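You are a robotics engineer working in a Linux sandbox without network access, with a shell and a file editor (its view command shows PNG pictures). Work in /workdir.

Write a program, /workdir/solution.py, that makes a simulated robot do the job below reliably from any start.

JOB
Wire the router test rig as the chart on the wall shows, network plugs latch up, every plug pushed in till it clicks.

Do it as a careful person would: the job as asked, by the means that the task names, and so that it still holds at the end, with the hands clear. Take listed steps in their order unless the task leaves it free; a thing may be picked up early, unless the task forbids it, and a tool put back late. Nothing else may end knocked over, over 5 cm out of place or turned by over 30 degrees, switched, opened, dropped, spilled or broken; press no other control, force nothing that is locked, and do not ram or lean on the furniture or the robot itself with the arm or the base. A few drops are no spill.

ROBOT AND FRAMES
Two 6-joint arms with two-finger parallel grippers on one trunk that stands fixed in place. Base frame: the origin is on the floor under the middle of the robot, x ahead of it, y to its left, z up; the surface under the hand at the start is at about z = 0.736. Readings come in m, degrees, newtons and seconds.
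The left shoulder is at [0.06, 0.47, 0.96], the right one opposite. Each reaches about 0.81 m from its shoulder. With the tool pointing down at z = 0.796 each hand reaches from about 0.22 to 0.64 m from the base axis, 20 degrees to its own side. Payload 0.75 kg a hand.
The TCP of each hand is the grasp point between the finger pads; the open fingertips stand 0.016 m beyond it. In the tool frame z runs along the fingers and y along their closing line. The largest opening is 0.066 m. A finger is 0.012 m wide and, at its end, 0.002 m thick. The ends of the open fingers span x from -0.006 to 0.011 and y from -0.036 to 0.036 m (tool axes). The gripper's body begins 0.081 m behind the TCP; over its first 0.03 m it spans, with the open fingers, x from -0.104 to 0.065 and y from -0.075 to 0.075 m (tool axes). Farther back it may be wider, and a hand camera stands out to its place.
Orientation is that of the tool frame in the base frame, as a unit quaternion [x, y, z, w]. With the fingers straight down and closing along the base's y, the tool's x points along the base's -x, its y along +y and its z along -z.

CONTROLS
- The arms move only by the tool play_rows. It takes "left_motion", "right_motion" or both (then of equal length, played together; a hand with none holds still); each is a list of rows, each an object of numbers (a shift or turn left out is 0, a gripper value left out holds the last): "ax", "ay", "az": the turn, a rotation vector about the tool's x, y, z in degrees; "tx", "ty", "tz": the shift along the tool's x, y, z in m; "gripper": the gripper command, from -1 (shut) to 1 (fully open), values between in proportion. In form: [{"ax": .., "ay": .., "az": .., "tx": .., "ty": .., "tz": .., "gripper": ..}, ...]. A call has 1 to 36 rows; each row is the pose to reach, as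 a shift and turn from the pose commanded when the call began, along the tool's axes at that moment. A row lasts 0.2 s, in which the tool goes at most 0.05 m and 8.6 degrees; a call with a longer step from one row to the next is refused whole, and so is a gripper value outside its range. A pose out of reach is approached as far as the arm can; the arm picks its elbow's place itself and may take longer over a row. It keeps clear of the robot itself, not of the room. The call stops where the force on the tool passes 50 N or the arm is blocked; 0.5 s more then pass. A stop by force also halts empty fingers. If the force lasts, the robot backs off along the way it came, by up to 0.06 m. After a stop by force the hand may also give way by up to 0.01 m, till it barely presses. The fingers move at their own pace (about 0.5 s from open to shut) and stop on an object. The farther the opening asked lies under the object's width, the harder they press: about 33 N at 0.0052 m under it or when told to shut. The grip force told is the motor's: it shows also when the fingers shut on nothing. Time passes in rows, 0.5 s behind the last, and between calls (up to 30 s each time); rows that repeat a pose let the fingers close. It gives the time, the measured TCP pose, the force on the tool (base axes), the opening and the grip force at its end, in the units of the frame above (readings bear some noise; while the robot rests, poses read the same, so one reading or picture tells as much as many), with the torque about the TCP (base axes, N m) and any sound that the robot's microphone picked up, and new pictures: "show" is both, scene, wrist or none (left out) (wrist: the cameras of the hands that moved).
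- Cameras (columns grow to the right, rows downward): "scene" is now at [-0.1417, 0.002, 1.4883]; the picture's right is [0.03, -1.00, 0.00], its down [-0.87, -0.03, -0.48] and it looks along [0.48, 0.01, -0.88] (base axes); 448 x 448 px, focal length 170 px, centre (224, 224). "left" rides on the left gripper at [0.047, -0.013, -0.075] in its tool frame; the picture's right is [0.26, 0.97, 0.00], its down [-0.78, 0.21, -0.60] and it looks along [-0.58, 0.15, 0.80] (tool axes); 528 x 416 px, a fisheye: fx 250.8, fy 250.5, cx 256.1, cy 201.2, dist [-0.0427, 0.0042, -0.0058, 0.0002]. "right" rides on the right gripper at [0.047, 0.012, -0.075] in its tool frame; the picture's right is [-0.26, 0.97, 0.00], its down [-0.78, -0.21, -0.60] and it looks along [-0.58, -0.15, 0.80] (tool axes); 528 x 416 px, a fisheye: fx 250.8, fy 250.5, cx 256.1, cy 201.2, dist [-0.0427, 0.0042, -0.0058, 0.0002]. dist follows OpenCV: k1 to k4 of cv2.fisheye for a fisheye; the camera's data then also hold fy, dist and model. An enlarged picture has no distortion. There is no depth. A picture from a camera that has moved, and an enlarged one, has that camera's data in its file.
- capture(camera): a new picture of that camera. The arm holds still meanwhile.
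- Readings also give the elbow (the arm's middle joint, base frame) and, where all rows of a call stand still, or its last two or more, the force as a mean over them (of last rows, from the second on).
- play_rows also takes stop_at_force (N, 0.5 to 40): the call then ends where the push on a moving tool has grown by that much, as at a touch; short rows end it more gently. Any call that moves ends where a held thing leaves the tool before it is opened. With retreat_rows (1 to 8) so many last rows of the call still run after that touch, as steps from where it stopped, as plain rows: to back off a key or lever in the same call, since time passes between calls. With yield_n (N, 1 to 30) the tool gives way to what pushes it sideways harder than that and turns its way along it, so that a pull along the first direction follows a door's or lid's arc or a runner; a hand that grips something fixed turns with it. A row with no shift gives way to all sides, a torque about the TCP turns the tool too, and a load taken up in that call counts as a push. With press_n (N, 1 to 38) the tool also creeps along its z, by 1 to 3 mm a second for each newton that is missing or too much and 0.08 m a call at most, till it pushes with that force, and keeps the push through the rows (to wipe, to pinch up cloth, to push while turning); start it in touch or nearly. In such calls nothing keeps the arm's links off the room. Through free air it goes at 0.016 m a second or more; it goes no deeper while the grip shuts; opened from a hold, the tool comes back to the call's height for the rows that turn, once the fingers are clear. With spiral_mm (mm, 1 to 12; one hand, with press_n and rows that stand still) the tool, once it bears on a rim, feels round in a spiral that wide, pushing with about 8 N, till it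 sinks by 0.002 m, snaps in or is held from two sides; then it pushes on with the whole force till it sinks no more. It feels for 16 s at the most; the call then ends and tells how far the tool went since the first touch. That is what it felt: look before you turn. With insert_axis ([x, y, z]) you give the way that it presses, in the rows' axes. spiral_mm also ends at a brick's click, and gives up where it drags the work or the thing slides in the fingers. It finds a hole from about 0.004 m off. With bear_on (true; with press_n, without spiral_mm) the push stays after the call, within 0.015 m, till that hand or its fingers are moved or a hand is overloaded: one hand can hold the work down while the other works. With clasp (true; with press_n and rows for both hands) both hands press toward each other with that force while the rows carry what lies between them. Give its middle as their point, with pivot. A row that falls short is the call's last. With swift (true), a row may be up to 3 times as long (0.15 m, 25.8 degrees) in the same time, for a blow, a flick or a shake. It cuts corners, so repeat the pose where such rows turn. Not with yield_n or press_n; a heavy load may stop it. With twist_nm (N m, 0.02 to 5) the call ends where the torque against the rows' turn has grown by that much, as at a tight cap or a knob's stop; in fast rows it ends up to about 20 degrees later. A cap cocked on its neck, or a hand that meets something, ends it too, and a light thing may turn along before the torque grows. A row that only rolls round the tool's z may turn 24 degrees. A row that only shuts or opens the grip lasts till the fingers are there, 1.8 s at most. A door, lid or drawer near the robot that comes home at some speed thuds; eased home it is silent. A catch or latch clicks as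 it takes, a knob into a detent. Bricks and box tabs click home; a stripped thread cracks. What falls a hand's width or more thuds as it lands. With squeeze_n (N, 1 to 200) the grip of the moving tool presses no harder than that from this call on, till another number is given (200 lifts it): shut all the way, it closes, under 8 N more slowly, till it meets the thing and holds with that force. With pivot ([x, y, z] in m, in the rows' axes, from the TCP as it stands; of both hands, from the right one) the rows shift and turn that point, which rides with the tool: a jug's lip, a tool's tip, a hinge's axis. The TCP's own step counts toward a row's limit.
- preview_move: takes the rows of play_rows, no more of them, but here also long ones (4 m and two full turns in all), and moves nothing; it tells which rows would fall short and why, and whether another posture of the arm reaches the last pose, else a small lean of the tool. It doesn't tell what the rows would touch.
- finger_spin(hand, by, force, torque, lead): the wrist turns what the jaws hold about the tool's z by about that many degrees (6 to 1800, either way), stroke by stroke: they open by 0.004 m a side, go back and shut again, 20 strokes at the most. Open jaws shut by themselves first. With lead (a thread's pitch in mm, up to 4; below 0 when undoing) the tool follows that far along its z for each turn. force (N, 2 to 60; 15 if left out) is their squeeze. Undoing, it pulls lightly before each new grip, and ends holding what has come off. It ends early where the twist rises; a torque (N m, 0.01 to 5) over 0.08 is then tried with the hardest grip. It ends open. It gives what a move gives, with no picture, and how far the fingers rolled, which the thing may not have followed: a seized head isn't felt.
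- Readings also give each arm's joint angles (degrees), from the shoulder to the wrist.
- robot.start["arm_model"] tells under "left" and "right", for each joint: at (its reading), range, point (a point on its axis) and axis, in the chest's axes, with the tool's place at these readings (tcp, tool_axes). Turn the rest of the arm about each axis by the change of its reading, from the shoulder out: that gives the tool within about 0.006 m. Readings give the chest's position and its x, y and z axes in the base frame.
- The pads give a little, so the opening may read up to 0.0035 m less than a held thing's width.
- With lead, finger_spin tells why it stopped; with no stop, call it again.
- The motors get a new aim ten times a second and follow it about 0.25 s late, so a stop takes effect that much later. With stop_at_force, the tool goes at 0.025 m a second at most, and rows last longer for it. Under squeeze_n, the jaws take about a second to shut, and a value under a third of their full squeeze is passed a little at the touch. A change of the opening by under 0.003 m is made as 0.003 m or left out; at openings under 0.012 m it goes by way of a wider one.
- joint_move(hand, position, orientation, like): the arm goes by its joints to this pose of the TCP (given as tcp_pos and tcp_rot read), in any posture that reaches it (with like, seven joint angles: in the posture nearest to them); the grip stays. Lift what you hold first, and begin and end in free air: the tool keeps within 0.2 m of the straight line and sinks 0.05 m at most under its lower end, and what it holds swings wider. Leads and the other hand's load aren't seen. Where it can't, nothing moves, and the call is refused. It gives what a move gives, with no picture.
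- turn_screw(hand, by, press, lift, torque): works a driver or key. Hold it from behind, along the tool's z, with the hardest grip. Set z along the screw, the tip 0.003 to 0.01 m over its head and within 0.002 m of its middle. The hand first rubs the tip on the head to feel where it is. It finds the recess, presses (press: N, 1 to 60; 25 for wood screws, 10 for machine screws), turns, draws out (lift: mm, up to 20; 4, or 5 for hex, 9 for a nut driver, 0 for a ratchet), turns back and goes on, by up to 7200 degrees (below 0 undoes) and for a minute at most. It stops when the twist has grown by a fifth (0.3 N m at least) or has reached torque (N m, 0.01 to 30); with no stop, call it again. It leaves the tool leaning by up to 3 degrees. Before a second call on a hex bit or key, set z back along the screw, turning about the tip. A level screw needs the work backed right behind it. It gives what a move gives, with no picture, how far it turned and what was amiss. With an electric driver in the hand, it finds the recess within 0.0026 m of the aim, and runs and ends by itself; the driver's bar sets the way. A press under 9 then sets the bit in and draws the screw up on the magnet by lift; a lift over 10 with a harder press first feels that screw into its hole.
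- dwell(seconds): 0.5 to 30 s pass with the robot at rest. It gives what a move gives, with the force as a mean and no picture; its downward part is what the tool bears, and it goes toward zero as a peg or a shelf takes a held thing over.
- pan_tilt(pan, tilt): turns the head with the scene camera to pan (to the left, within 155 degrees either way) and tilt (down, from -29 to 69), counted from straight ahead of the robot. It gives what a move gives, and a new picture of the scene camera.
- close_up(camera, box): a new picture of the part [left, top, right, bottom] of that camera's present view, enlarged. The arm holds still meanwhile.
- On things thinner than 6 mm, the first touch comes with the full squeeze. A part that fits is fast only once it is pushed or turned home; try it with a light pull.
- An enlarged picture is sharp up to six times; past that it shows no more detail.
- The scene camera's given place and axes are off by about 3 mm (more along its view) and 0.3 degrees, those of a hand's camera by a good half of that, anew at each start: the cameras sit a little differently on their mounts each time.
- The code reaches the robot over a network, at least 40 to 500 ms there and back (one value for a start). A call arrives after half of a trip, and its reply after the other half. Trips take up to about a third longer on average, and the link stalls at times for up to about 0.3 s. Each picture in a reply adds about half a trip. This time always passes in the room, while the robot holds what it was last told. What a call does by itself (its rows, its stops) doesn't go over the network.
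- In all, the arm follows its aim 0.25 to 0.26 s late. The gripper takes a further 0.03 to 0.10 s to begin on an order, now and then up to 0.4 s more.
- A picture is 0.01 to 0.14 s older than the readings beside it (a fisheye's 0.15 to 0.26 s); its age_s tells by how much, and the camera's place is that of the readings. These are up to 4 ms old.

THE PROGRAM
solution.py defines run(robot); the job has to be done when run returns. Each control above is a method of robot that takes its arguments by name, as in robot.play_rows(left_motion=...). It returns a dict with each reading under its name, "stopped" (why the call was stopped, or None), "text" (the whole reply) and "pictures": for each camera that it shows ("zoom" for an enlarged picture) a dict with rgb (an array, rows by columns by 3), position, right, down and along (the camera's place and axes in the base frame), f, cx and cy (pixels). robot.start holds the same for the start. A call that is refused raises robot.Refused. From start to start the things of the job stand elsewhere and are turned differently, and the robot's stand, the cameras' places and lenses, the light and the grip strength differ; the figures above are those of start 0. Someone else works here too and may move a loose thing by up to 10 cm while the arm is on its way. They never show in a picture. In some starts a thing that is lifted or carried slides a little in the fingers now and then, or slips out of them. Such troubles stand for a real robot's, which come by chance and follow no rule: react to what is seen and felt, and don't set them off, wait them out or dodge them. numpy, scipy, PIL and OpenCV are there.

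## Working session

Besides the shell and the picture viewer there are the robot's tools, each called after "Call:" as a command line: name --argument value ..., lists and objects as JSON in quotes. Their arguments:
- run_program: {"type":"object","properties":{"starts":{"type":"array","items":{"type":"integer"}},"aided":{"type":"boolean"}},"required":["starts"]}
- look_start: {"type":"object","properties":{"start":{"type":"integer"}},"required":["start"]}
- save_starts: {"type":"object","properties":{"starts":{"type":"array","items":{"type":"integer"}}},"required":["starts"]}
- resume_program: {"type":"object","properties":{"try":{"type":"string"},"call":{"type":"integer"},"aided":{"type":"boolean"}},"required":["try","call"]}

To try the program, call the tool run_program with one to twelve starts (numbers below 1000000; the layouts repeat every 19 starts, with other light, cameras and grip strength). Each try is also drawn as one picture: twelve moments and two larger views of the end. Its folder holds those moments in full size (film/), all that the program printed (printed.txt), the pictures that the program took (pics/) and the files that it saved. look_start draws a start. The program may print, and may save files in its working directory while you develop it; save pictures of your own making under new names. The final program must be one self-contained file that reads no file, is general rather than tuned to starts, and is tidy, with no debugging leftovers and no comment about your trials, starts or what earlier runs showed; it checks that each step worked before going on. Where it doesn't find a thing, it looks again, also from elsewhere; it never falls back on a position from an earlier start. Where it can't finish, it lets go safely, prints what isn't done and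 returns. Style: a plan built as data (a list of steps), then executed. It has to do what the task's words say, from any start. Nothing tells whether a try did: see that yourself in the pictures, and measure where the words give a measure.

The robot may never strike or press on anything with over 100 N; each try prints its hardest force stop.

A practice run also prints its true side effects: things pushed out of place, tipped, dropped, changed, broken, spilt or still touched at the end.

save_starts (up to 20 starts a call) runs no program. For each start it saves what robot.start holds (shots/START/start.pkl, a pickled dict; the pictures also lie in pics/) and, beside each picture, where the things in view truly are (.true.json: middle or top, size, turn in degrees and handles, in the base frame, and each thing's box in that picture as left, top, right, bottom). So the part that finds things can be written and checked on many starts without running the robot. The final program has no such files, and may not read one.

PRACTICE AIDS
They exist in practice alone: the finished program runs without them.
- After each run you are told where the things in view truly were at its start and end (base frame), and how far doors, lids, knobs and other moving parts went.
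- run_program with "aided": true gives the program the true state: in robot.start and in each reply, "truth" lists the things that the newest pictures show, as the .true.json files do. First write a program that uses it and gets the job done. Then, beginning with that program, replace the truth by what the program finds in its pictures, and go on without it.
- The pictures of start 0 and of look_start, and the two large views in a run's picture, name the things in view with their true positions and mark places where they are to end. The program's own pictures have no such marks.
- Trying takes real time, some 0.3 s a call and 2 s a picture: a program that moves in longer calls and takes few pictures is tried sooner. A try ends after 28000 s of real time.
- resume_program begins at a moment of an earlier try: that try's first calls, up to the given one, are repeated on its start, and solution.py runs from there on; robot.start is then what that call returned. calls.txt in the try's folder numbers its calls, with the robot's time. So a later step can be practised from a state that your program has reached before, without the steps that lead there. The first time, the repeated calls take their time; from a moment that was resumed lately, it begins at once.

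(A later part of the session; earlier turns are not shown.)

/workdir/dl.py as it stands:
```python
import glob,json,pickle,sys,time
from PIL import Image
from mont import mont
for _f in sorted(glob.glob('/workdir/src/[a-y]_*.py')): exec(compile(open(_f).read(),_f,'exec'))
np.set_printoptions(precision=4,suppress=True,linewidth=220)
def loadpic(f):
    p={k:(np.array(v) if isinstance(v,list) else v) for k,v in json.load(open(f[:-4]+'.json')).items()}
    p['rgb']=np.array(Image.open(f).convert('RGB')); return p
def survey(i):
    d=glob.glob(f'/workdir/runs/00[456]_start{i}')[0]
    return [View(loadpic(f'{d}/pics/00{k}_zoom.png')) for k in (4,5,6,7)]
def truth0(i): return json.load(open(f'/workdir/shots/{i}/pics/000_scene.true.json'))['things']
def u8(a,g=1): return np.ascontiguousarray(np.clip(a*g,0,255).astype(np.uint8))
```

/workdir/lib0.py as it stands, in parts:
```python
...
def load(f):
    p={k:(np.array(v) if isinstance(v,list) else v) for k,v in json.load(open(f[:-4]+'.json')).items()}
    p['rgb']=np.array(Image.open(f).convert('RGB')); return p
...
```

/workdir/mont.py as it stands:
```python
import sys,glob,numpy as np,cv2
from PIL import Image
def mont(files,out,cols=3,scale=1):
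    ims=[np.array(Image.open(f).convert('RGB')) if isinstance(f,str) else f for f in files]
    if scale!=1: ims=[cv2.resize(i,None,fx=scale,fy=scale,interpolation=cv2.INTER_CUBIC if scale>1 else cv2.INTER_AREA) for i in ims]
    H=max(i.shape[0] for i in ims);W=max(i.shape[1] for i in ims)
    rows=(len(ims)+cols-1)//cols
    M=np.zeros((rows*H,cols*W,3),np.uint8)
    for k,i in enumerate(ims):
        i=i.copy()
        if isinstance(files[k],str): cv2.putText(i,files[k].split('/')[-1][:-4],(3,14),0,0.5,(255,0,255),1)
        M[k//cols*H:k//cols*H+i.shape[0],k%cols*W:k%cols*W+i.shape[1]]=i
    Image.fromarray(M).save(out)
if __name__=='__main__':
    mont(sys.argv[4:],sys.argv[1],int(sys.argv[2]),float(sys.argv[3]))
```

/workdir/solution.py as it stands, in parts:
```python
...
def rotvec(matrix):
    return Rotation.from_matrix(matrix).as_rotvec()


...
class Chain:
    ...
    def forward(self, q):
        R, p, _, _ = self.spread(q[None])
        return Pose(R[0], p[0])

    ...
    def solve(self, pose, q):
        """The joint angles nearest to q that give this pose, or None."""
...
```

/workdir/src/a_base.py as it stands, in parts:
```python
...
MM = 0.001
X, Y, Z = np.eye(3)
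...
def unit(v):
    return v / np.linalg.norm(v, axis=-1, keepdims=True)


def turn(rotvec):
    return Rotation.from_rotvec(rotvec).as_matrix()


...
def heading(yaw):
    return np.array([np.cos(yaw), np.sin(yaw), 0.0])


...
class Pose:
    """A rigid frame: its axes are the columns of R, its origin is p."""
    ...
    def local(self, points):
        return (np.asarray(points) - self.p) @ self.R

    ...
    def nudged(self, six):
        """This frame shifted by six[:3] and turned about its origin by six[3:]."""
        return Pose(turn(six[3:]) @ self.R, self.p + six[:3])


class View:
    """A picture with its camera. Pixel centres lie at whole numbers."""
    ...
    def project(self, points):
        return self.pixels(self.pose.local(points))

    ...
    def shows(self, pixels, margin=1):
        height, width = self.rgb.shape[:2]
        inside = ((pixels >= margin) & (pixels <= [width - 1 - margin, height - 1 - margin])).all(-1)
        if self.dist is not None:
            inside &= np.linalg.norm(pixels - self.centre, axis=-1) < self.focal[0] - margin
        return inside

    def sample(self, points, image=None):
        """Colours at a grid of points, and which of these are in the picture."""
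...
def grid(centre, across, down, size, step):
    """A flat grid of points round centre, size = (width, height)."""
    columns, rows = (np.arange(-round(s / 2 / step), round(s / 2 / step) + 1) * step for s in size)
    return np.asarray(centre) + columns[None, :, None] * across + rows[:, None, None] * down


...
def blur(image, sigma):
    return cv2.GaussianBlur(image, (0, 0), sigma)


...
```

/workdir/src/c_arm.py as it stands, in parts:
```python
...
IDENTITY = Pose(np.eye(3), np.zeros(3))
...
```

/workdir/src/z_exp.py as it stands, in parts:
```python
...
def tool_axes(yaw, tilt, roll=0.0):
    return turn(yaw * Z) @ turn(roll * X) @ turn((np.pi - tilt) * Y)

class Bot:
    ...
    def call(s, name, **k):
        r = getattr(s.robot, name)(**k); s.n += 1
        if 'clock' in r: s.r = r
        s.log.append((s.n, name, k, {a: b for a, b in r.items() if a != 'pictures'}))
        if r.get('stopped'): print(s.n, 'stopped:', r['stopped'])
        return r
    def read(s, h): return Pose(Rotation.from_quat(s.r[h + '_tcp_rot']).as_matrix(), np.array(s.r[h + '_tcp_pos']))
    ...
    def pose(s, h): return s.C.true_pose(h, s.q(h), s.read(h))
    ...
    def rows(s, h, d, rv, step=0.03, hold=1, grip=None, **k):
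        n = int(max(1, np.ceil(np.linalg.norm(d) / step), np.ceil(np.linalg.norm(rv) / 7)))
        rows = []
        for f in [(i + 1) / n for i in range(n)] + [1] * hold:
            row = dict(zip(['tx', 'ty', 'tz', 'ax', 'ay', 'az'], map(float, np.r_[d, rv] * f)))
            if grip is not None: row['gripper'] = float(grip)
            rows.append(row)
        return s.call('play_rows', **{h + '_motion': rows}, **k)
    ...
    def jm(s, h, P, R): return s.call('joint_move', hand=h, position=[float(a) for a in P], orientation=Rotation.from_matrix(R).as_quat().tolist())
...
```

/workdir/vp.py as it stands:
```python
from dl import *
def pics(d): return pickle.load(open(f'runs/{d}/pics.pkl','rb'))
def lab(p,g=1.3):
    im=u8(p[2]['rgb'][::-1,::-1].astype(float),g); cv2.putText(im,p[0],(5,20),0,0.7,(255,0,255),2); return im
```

View /workdir/tmp/a.png

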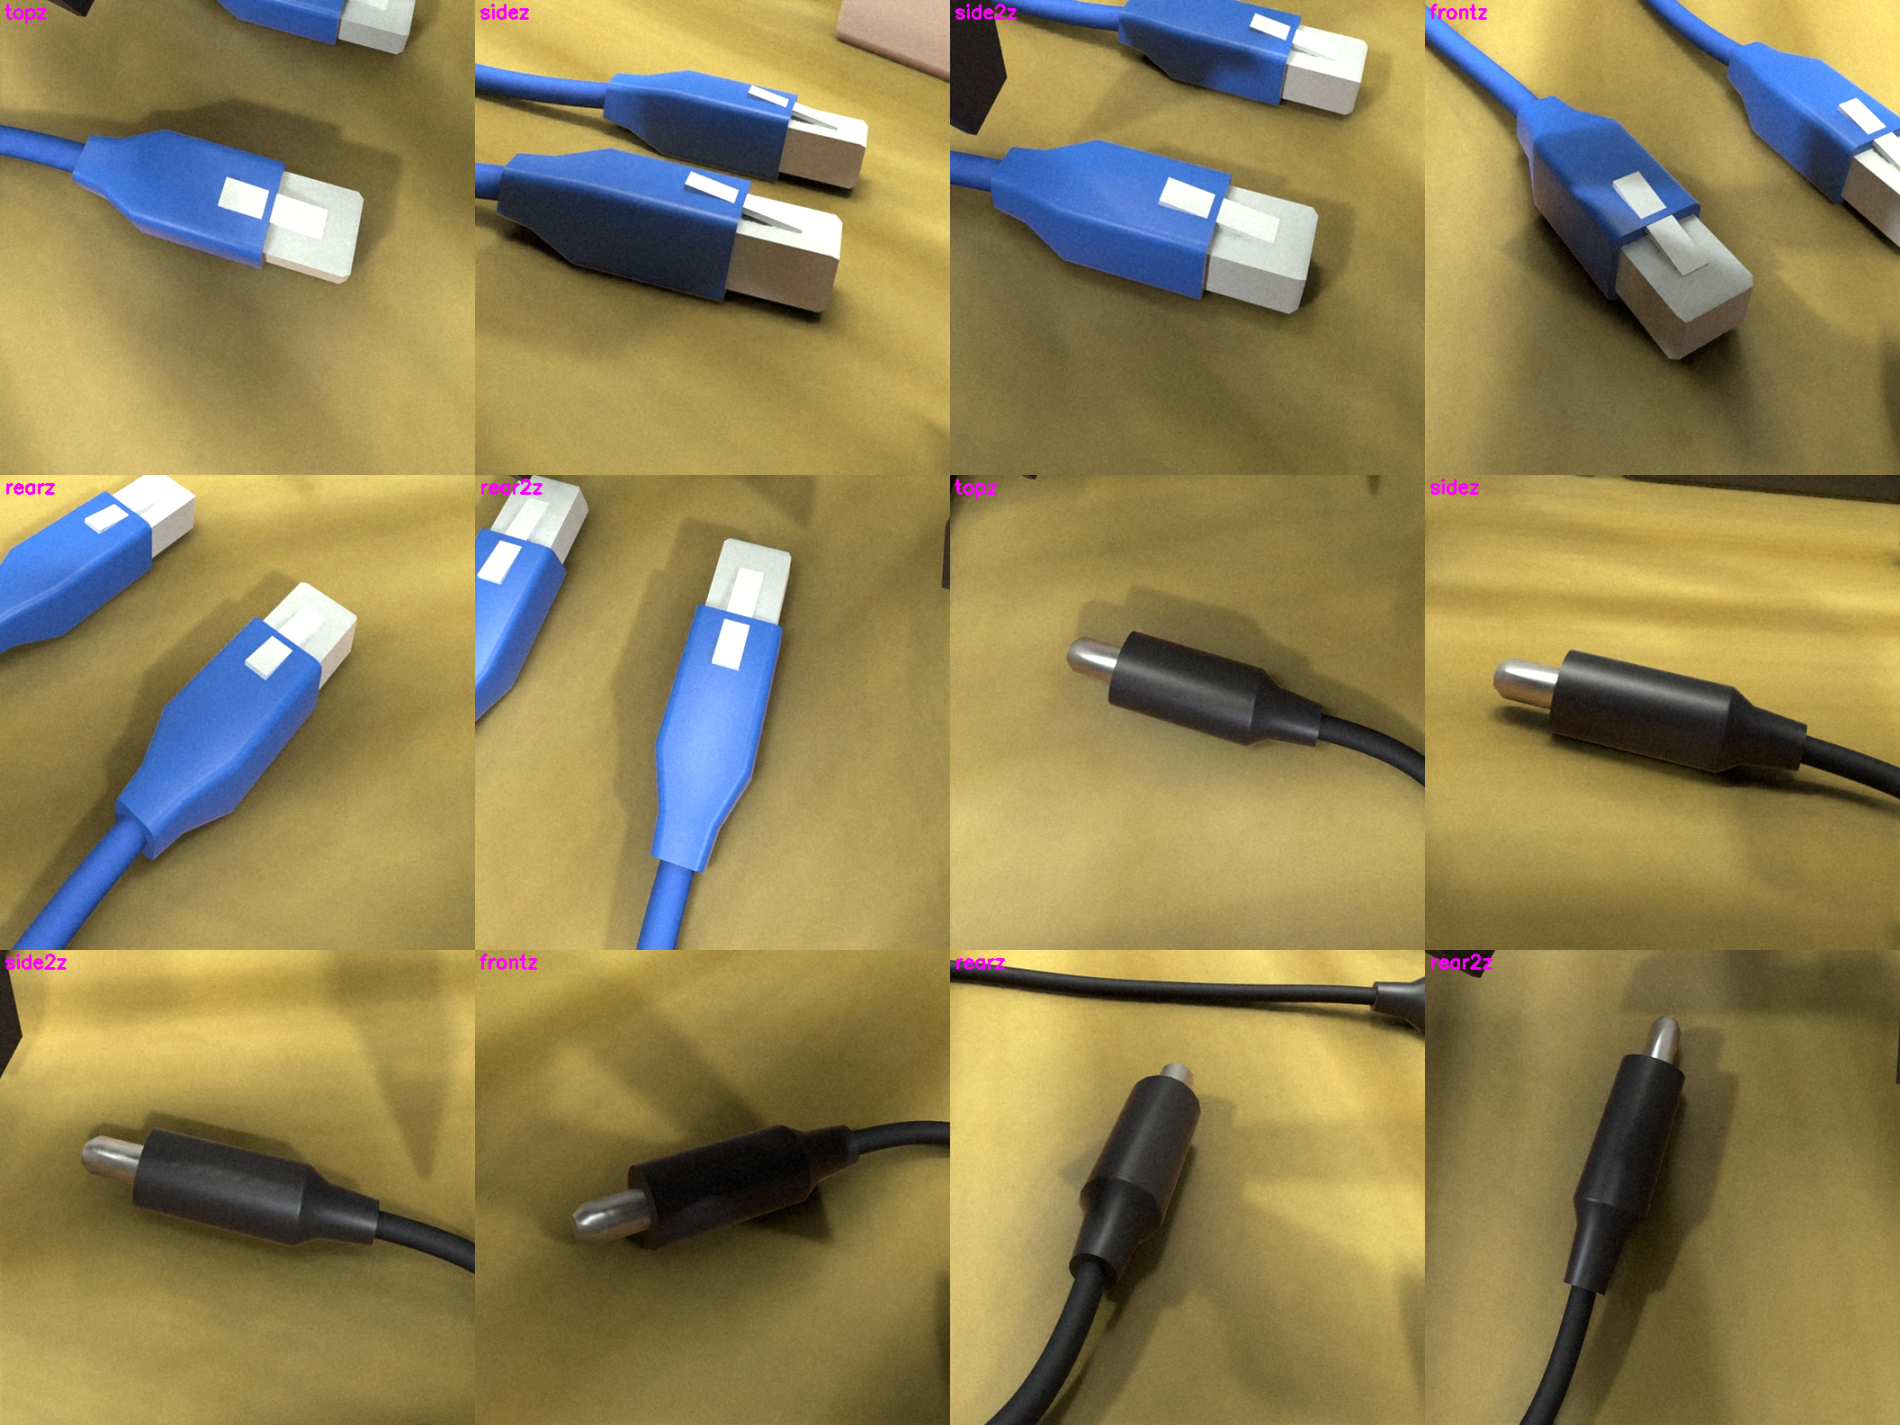

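```bash
cd /workdir; cat > tmp/g1.py <<'EOF'
from vp import *
P=pics('011_start0'); Zs=[p for p in P if p[0].endswith('z')]
V=[View(p[2],Pose(*p[3])) for p in Zs]
out=[]
def rect(v,c,a,d,size=(0.06,0.024),step=0.00007):
    im,_=v.sample(grid(c,a,d,size,step)); im=u8(im,1.5); H,W=im.shape[:2]
    for k in range(-30,31,5):
        x=int(W/2+k*MM/step); cv2.line(im,(x,0),(x,12),(255,0,255),1); cv2.line(im,(x,H-12),(x,H),(255,0,255),1); cv2.putText(im,str(k),(x-8,26),0,0.4,(255,0,255),1)
    for k in range(-10,11,2):
        y=int(H/2+k*MM/step); cv2.line(im,(0,y),(12,y),(255,0,255),1); cv2.putText(im,str(-k),(14,y+4),0,0.4,(255,0,255),1)
    return im
c=np.array([-0.1181,0.2506,0.006]); h=np.radians(-57.7); a=heading(h); l=heading(h+np.pi/2)
out+=[rect(V[0],c+0.006*Z,a,-l),rect(V[5],c+0.006*Z,a,-l),rect(V[1],c-0.007*l,a,-Z),rect(V[2],c-0.007*l,a,-Z)]
c=np.array([-0.1377,0.0875,0.0058]); h=np.radians(64.3); a=heading(h); l=heading(h+np.pi/2)
for k in (6,7,8,9):
    r=unit(c-V[k].pose.p); d=unit(np.cross(r,a)); out.append(rect(V[k],c,a,d))
mont(out,'tmp/a.png',2,1)
EOF
python3 tmp/g1.py
```

```text
(no output)
```

View /workdir/tmp/a.png

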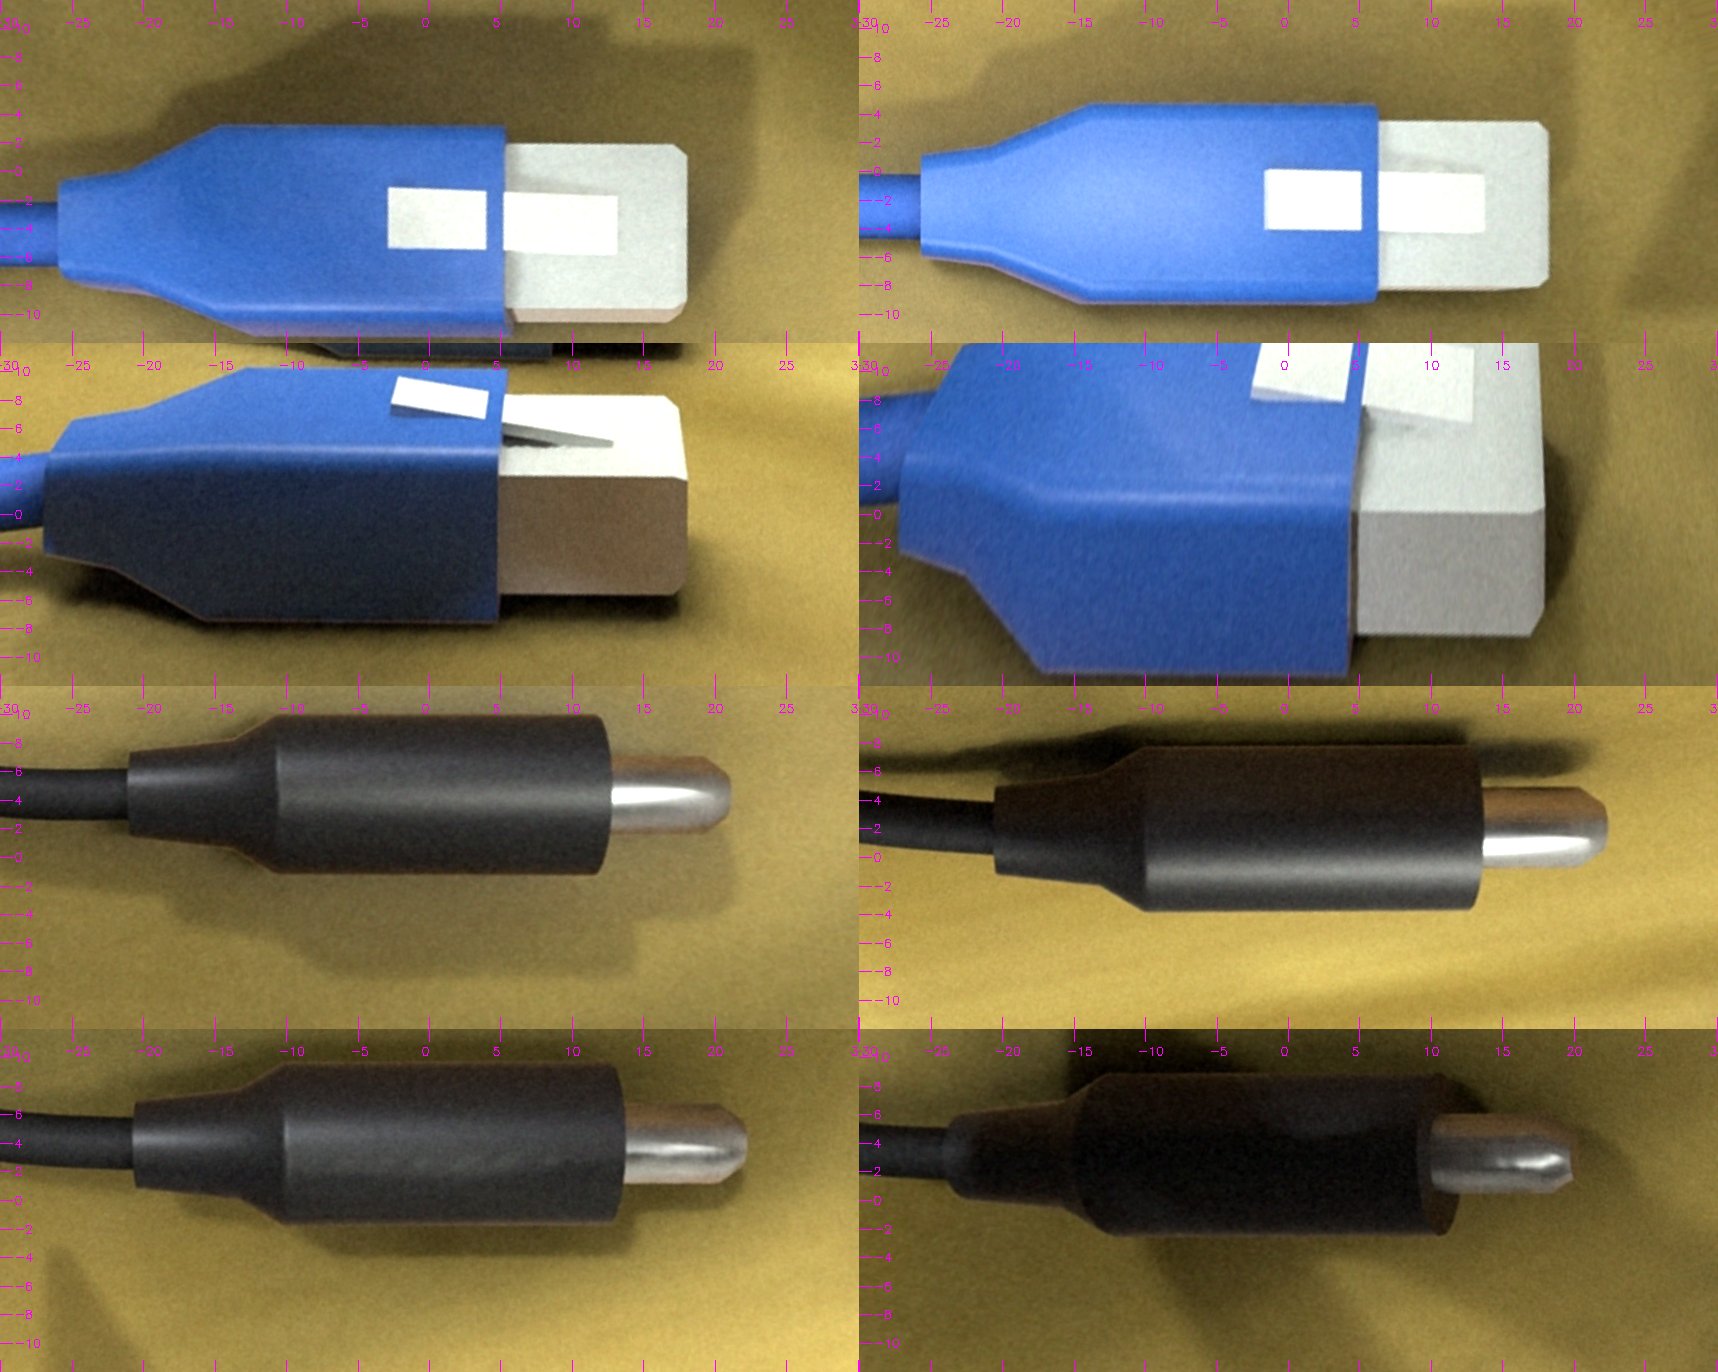

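```bash
cd /workdir; cat > tmp/g2.py <<'EOF'
# offline: fit plug dimensions to the close-ups
from vp import *
P=pics('011_start0'); Zs=[p for p in P if p[0].endswith('z')]
V=[View(p[2],Pose(*p[3])) for p in Zs]
A=np.radians(np.arange(0,360,11.25)+5.625)
def ring(back,w,h,c):
    return np.c_[np.full(len(A),-back),np.sign(np.cos(A))*(w-c)+c*np.cos(A),np.sign(np.sin(A))*(h-c)+c*np.sin(A)]*MM
def net(d):
    ch,cw,hl,hw,hh,bl,bw,bh,bc,tl,tw,th,el,ew,eh,l0,l1,lw,lz,lt,tc=d
    R=[ring(0,hw-cw,hh-cw,.01),ring(ch,hw,hh,.01),ring(hl,hw,hh,.01)]
    B=[ring(hl,bw,bh,bc),ring(bl,bw,bh,bc),ring(tl,tw,th,tc),ring(el,ew,eh,tc)]
    L=np.array([[-s,y,z] for s,z in ((l0,bh),(l1,lz),(l1,lz-lt)) for y in (-lw,lw)])*MM
    return [('head',np.vstack(R)),('boot',np.vstack(B[:3])),('boot',np.vstack(B[2:])),('latch',L)]
def pw(d):
    ch,cr,hl,hr,bl,br,tl,tr,el,er=d
    c=lambda s,r: ring(s,r,r,r)
    return [('head',np.vstack([c(0,cr),c(ch,hr),c(hl,hr)])),('boot',np.vstack([c(hl,br),c(bl,br),c(tl,tr)])),('boot',np.vstack([c(tl,tr),c(el,er)]))]
def outline(parts,view,pose):
    eye=pose.local(view.pose.p); H=[]
    for m,v in parts:
        px=view.project(pose(v)); o=cv2.convexHull(px.astype(np.float32),returnPoints=False,clockwise=False)[:,0]
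        a,b=px[o],px[np.roll(o,-1)]; n=unit((b-a)@[[0,-1],[1,0]]); H.append((o,a,n))
    out=[]
    for i,((m,v),(o,a,n)) in enumerate(zip(parts,H)):
        L=np.linalg.norm(v[np.roll(o,-1)]-v[o],axis=1); cum=np.r_[0,np.cumsum(L)]; s=np.arange(0.0002,cum[-1],0.0005); k=np.searchsorted(cum,s)-1; f=(s-cum[k])/L[k]
        pts=v[o[k]]*(1-f[:,None])+v[np.roll(o,-1)[k]]*f[:,None]; px=view.project(pose(pts)); keep=np.ones(len(k),bool)
        for j,((m2,v2),(o2,a2,n2)) in enumerate(zip(parts,H)):
            if j==i: continue
            ins=(((px[:,None]-a2)*n2).sum(-1)).max(1)<2
            front=m2=='latch' or (m!='latch' and (eye[0]<parts[0][1][:,0].min())==(j>i))
            if m2==m or front: keep&=~ins
        out+=[(i,o[kk],np.roll(o,-1)[kk],ff,*n[kk]) for kk,ff in zip(k[keep],f[keep])]
    return np.array(out)
def pts(parts,S):
    off=np.r_[0,np.cumsum([len(v) for _,v in parts])]; allv=np.vstack([v for _,v in parts]); b=off[S[:,0].astype(int)]
    return allv[b+S[:,1].astype(int)]*(1-S[:,3:4])+allv[b+S[:,2].astype(int)]*S[:,3:4]
def edges(im,px,n,R):
    t=np.arange(-R-1,R+1.01,0.5); tg=n@[[0,1],[-1,0]]
    prof=sum(cv2.remap(im,*[(px[:,None,c]+t*n[:,None,c]+k*tg[:,None,c]).astype(np.float32) for c in (0,1)],cv2.INTER_LINEAR) for k in (-1.5,0,1.5))/3
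    d=prof[:,4:]-prof[:,:-4]; g=np.linalg.norm(d-0.6*d.mean(-1,keepdims=True),axis=-1); t=t[2:-2]
    k=np.clip(np.argmax(g*np.exp(-0.5*(t/R)**2),1),1,len(t)-2); r=np.arange(len(k)); a,b,c=g[r,k-1],g[r,k],g[r,k+1]
    return t[k]+np.clip(0.25*(a-c)/np.minimum(a-2*b+c,-1e-6),-.5,.5),b
for name,fn,d0,views,c,h,offs in (('net',net,[1,1,13,5.85,4.1,34,7,6,1.2,40,4.3,4,45,3.6,3.5,14.3,21,2.1,7.4,.8,1.2],V[:6],[-0.1181,0.2506,0.006],-57.7,[(18,-3.3),(18,-3),(18,-3.3),(18,-2.8),(18,-2.5),(18.2,-2.2)]),('pw',pw,[1.7,1.65,9.5,2.75,32,5.5,35,3.8,42,3],V[6:],[-0.1377,0.0875,0.0056],64.3,[(21.2,4.4),(22,4),(22,4),(21,4),(21,4),(21,4)])):
    d0=np.array(d0,float); d=d0.copy(); R0=turn(np.radians(h)*Z)
    P0=[Pose(R0,np.array(c)+R0@[o[0]*MM,o[1]*MM,0]) for o in offs]; Q=np.zeros((6,6))
    for it,R in enumerate((22,22,16,12,8,6,4,3,3,3)):
        parts=fn(d); D=[]
        for v,p0,q in zip(views,P0,Q):
            T=p0@IDENTITY.nudged(q); S=outline(parts,v,T); px=v.project(T(pts(parts,S))); t,g=edges(blur(v.rgb,0.8),px,S[:,4:],R); ok=(g>4)&v.shows(px,5)
            D.append((S[ok],(px+t[:,None]*S[:,4:])[ok]))
        def res(x):
            dd=d0+x[:len(d0)]; parts=fn(dd); Q=x[len(d0):].reshape(6,6)*[MM,MM,MM,.01,.01,.01]
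            r=[((v.project(p0(IDENTITY.nudged(q)(pts(parts,S))))-e)*S[:,4:]).sum(1)/max(0.4,R/5) for v,p0,q,(S,e) in zip(views,P0,Q,D)]
            sd=np.full(len(d0),0.5 if it>3 else 0.001); sd[{'net':[6,12],'pw':[5,8]}[name]]=0.01
            return np.r_[np.concatenate(r),x[:len(d0)]/sd,((Q-Q.mean(0))/[3e-3,3e-3,2e-3,.004,.004,.01]).ravel(),Q.mean(0)[3:5]/0.01]
        f=least_squares(res,np.r_[d-d0,(Q/[MM,MM,MM,.01,.01,.01]).ravel()],loss='cauchy',max_nfev=10); d=d0+f.x[:len(d0)]; Q=f.x[len(d0):].reshape(6,6)*[MM,MM,MM,.01,.01,.01]
    print(name,d.round(2),np.median(np.abs(f.fun))*0.6)
    for p0,q in zip(P0,Q):
        T=p0@IDENTITY.nudged(q); print((T.p*1000).round(2),Rotation.from_matrix(T.R).as_euler('ZYX',degrees=True).round(2))
    ims=[]
    for v,p0,q,(S,e) in zip(views,P0,Q,D):
        im=u8(v.rgb,1.4)
        for x in v.project(p0(IDENTITY.nudged(q)(pts(fn(d),S)))): cv2.circle(im,(int(x[0]*16),int(x[1]*16)),14,(255,0,0),-1,cv2.LINE_AA,4)
        ims.append(im)
    mont(ims,f'tmp/{name}.png',3,1)
mont(['tmp/net.png','tmp/pw.png'],'tmp/a.png',1,0.85)
EOF
python3 tmp/g2.py
```

```text
net [ 1.08  0.76 13.1   5.87  4.06 33.    6.99  6.1   1.62 39.95  4.18  4.29 45.    3.55  3.64 14.21 20.91  2.03  7.11  1.07  1.54] 0.10835421321775089
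[-111.41  233.35    6.08] [-57.84   0.35  -0.81]
[-111.49  233.51    5.85] [-57.76   0.31  -0.55]
[-111.69  233.56    5.86] [-57.87   0.31  -0.63]
[-112.14  232.52    5.96] [-57.69   0.6   -0.75]
[-111.48  233.34    4.58] [-57.8    0.17  -0.66]
[-109.69  233.21    6.32] [-57.85   0.3   -0.51]
pw [ 1.61  1.7   9.23  2.79 31.68  5.66 34.75  3.84 42.    3.02] 0.22925062212243486
[-132.2   108.23    3.44] [64.21 -0.08 -2.99]
[-130.82  107.95    4.78] [64.    0.46 -2.75]
[-131.52  108.44    3.91] [64.31  0.35 -2.98]
[-131.37  106.64    3.79] [63.99  0.62 -9.38]
[-133.83  108.49    4.59] [64.33  0.48  3.1 ]
[-134.3   108.19    3.15] [64.01  0.32 -2.99]
```

View /workdir/tmp/a.png

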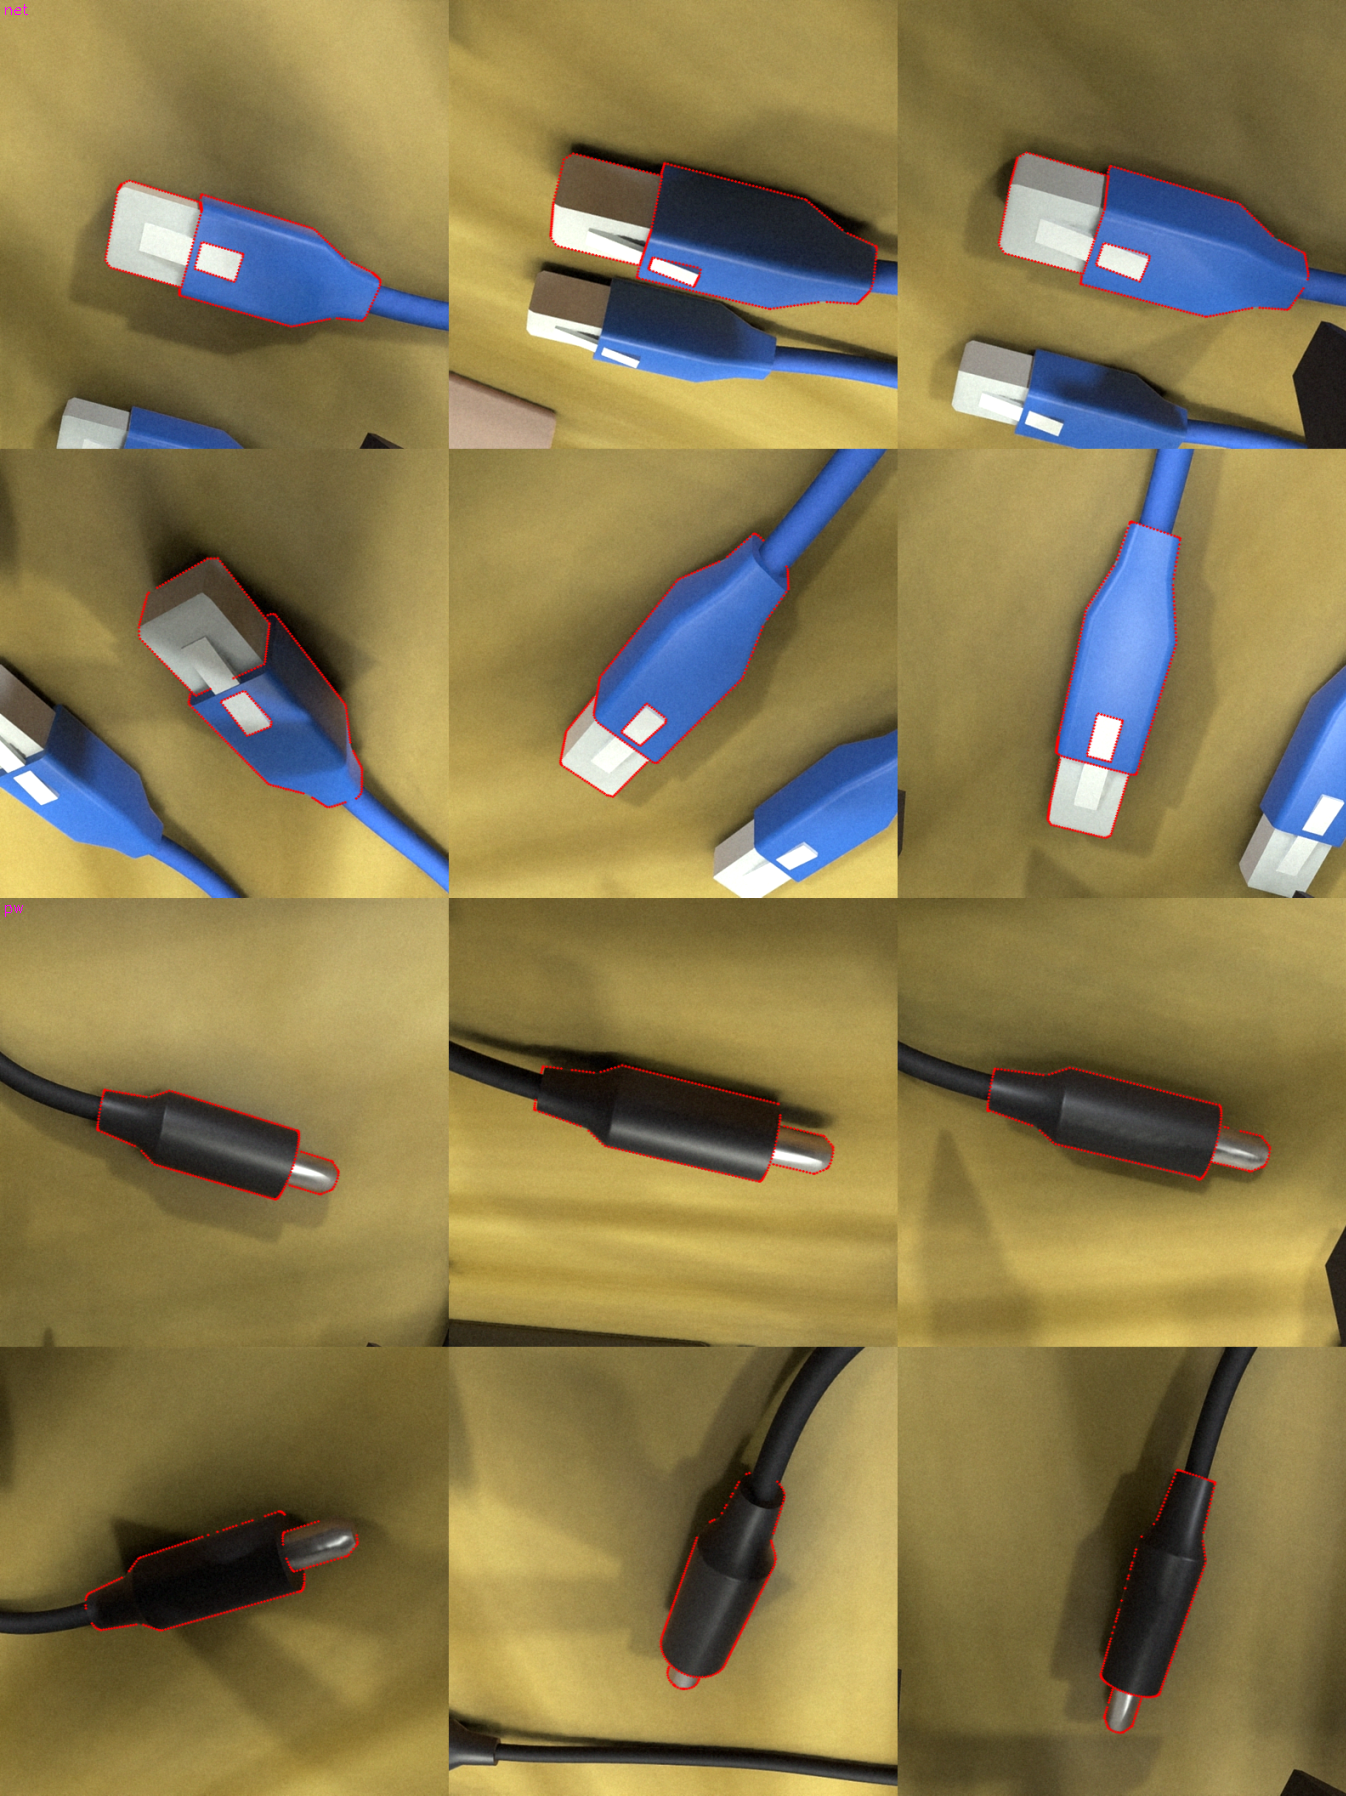

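```bash
cd /workdir
cat > tmp/e.py <<'EOF'
def run(robot):
    b = Bot(robot); out=[]; rng=np.random.default_rng(1)
    for h,P in (('left',[0.42,0.25,0.80]),('left',[0.42,0.04,0.80]),('right',[0.42,-0.15,0.80])):
        R=tool_axes(0,np.radians(25))
        if h=='right': b.jm('left',[0.22,0.5,1.1],tool_axes(0,0))
        else: b.jm('right',[0.22,-0.45,1.1],tool_axes(0,0))
        b.jm(h,np.array(P)+[0,0,0.05],R); ch=b.chains[h]
        cmd=Pose(R,np.array(P)+[0,0,0.05]); aim=ch.solve(cmd,b.q(h)); seq=[]
        def step(dq,n=1,hold=1,tag=''):
            nonlocal aim
            T0=ch.forward(aim); rows=[]
            for f in [(i+1)/n for i in range(n)]+[1]*hold:
                T=ch.forward(aim+dq*f); rows.append(dict(zip(['tx','ty','tz','ax','ay','az'],map(float,np.r_[T0.local(T.p),np.degrees(rotvec(T0.R.T@T.R))]))))
            b.call('play_rows',**{h+'_motion':rows}); aim=aim+dq
            q1=ch.solve(b.read(h),b.q(h)); F=np.r_[b.r[h+'_wrist_force'],b.r[h+'_ft_torque']]
            b.call('dwell',seconds=0.5); q2=ch.solve(b.read(h),b.q(h)); F2=np.r_[b.r[h+'_wrist_force'],b.r[h+'_ft_torque']]
            seq.append((tag,aim.copy(),q1,q2,F,F2,b.q(h)))
        step(ch.solve(Pose(R,np.array(P)),aim)-aim,3,1,'down')
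        d=np.radians(0.15)*np.array([1,1,1,1,1,1])
        for sg,n in ((1,12),(-1,20),(1,16)):
            for i in range(n): step(sg*d,1,1,'sweep')
        a0=aim.copy()
        for i in range(24): step(a0+np.radians(rng.uniform(-1.5,1.5,6))-aim,1 if i<12 else 4,1,'rand')
        out.append((h,P,seq))
    pickle.dump((robot.start['arm_model'],out),open('fr.pkl','wb'))
EOF
cat src/[a-y]_*.py src/z_exp.py tmp/e.py > solution.py
```

```text
(no output)
```

Call:
run_program --starts '[0,5]' --aided true

```text
start 0: the program ran to its end; ended at 521 s after 444 calls; force stops 0; side effects: none; picture: runs/012_start0/film.png
truly, at the start (base frame, m): blue network lead middle [0.31, 0.378, 0.739]; blue network plug middle [0.369, 0.328, 0.742], turned -146.0 degrees; blue network plug middle [0.335, 0.307, 0.742], turned -144.0 degrees; yellow network lead middle [0.332, -0.056, 0.741]; yellow network plug middle [0.419, 0.003, 0.742], turned -69.0 degrees; yellow network plug middle [0.44, -0.048, 0.742], turned -83.0 degrees; green network lead middle [0.275, -0.209, 0.739]; green network plug middle [0.349, -0.188, 0.742], turned -89.0 degrees; green network plug middle [0.347, -0.216, 0.742], turned -79.0 degrees; power lead middle [0.309, 0.223, 0.739]; power plug middle [0.406, 0.223, 0.742], turned -102.0 degrees; power plug middle [0.397, 0.182, 0.742], turned -102.0 degrees; power lead middle [0.29, 0.044, 0.739]; power plug middle [0.326, 0.143, 0.742], turned -22.0 degrees; power plug middle [0.4, 0.051, 0.742], turned -62.0 degrees; power lead middle [0.302, -0.11, 0.739]
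truly, at the end (base frame, m): blue network lead middle [0.31, 0.378, 0.739]; blue network plug middle [0.369, 0.328, 0.742], turned -146.0 degrees; blue network plug middle [0.335, 0.307, 0.742], turned -144.0 degrees; yellow network lead middle [0.332, -0.056, 0.741]; yellow network plug middle [0.419, 0.003, 0.742], turned -69.0 degrees; yellow network plug middle [0.44, -0.048, 0.742], turned -83.0 degrees; green network lead middle [0.275, -0.209, 0.739]; green network plug middle [0.349, -0.188, 0.742], turned -89.0 degrees; green network plug middle [0.347, -0.216, 0.742], turned -79.0 degrees; power lead middle [0.309, 0.223, 0.739]; power plug middle [0.406, 0.223, 0.742], turned -102.0 degrees; power plug middle [0.397, 0.182, 0.742], turned -102.0 degrees; power lead middle [0.29, 0.044, 0.739]; power plug middle [0.326, 0.143, 0.742], turned -22.0 degrees; power plug middle [0.4, 0.051, 0.742], turned -62.0 degrees; power lead middle [0.301, -0.11, 0.739]

start 5: the program ran to its end; ended at 665 s after 444 calls; force stops 0; side effects: none; picture: runs/012_start5/film.png
truly, at the start (base frame, m): blue network lead middle [0.268, 0.278, 0.733]; blue network plug middle [0.336, 0.316, 0.736], turned -80.0 degrees; blue network plug middle [0.343, 0.27, 0.736], turned -74.0 degrees; yellow network lead middle [0.299, 0.008, 0.733]; yellow network plug middle [0.398, 0.029, 0.736], turned -95.0 degrees; yellow network plug middle [0.406, -0.006, 0.736], turned -89.0 degrees; green network lead middle [0.309, -0.211, 0.733]; green network plug middle [0.392, -0.192, 0.736], turned -95.0 degrees; green network plug middle [0.36, -0.28, 0.736], turned -127.0 degrees; power lead middle [0.288, 0.207, 0.732]; power plug middle [0.363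, 0.197, 0.736], turned -142.0 degrees; power plug middle [0.385, 0.164, 0.736], turned -107.0 degrees; power lead middle [0.34, 0.087, 0.732]; power plug middle [0.421, 0.116, 0.736], turned -91.0 degrees; power plug middle [0.444, 0.093, 0.736], turned -76.0 degrees; power lead middle [0.266, -0.117, 0.732]
truly, at the end (base frame, m): blue network lead middle [0.268, 0.278, 0.733]; blue network plug middle [0.336, 0.316, 0.736], turned -80.0 degrees; blue network plug middle [0.343, 0.27, 0.736], turned -74.0 degrees; yellow network lead middle [0.299, 0.009, 0.733]; yellow network plug middle [0.399, 0.036, 0.736], turned -89.0 degrees; yellow network plug middle [0.406, -0.006, 0.736], turned -89.0 degrees; green network lead middle [0.309, -0.211, 0.733]; green network plug middle [0.392, -0.192, 0.736], turned -95.0 degrees; green network plug middle [0.36, -0.28, 0.736], turned -127.0 degrees; power lead middle [0.288, 0.207, 0.732]; power plug middle [0.363, 0.197, 0.736], turned -142.0 degrees; power plug middle [0.385, 0.164, 0.736], turned -107.0 degrees; power lead middle [0.34, 0.087, 0.732]; power plug middle [0.421, 0.116, 0.736], turned -91.0 degrees; power plug middle [0.444, 0.093, 0.736], turned -76.0 degrees; power lead middle [0.266, -0.117, 0.732]
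```

```bash
cd /workdir; cat > tmp/plot.py <<'EOF'
import numpy as np,cv2
def plot(series,W=300,H=220,title='',lines=True,xr=None,yr=None):
    im=np.full((H,W,3),255,np.uint8); X=np.concatenate([np.asarray(s[0],float) for s in series]); Y=np.concatenate([np.asarray(s[1],float) for s in series])
    x0,x1=xr or (X.min(),X.max()+1e-9); y0,y1=yr or (Y.min(),Y.max()+1e-9)
    cols=[(200,0,0),(0,0,220),(0,150,0),(200,120,0),(150,0,150),(0,150,150)]
    for k,s in enumerate(series):
        p=np.c_[35+(np.asarray(s[0])-x0)/(x1-x0)*(W-45),H-20-(np.asarray(s[1])-y0)/(y1-y0)*(H-40)].astype(np.int32)
        if (s[2] if len(s)>2 else lines): cv2.polylines(im,[p],False,cols[k%6],1,cv2.LINE_AA)
        for q in p: cv2.circle(im,tuple(map(int,q)),2,cols[k%6],-1)
    for t,o in ((f'{y1:.2f}',(0,24)),(f'{y0:.2f}',(0,H-18)),(f'{x0:.2f}',(30,H-4)),(f'{x1:.2f}',(W-45,H-4)),(title,(70,12))): cv2.putText(im,t,o,0,0.38,(0,0,0),1,cv2.LINE_AA)
    cv2.rectangle(im,(0,0),(W-1,H-1),(180,180,180)); return im
EOF
cat > tmp/f2.py <<'EOF'
from dl import *
from tmp.plot import plot
ims=[]
for st in (0,5):
    am,out=pickle.load(open(f'runs/012_start{st}/fr.pkl','rb'))
    for h,P,seq in out:
        aim=np.degrees([s[1] for s in seq]); q1=np.degrees([s[2] for s in seq]); q2=np.degrees([s[3] for s in seq]); n=49
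        print(st,h,P,'settle rms',np.abs(q2-q1).mean(0),np.abs(q2-q1).max(0))
        for j in range(6):
            d=np.diff(q2[:,j],prepend=q2[0,j]); e=aim[:,j]-q2[:,j]
            ims.append(plot([(aim[:n,j]-aim[0,j],e[:n]),(d[n:n+12],e[n:n+12],False),(d[n+12:],e[n+12:],False)],title=f'{st} {h} {P[1]} j{j}'))
mont(ims,'tmp/a.png',6,1)
EOF
python3 tmp/f2.py
```

```text
0 left [0.42, 0.25, 0.8] settle rms [0.0104 0.009  0.013  0.0594 0.0217 0.0582] [0.1476 0.1495 0.092  0.7249 0.3438 0.4564]
0 left [0.42, 0.04, 0.8] settle rms [0.0051 0.0153 0.023  0.0167 0.0298 0.022 ] [0.0421 0.2363 0.2633 0.2362 0.3359 0.175 ]
0 right [0.42, -0.15, 0.8] settle rms [0.0073 0.007  0.0083 0.0188 0.021  0.0233] [0.1662 0.1199 0.0948 0.2443 0.2732 0.2431]
5 left [0.42, 0.25, 0.8] settle rms [0.0083 0.006  0.0107 0.0564 0.0114 0.0585] [0.0843 0.0646 0.0768 0.612  0.15   0.4502]
5 left [0.42, 0.04, 0.8] settle rms [0.0078 0.0101 0.0207 0.02   0.0301 0.025 ] [0.0639 0.1006 0.2539 0.3601 0.333  0.3427]
5 right [0.42, -0.15, 0.8] settle rms [0.006  0.0086 0.0131 0.0204 0.0161 0.0316] [0.0486 0.1431 0.137  0.2464 0.2251 0.2532]
```

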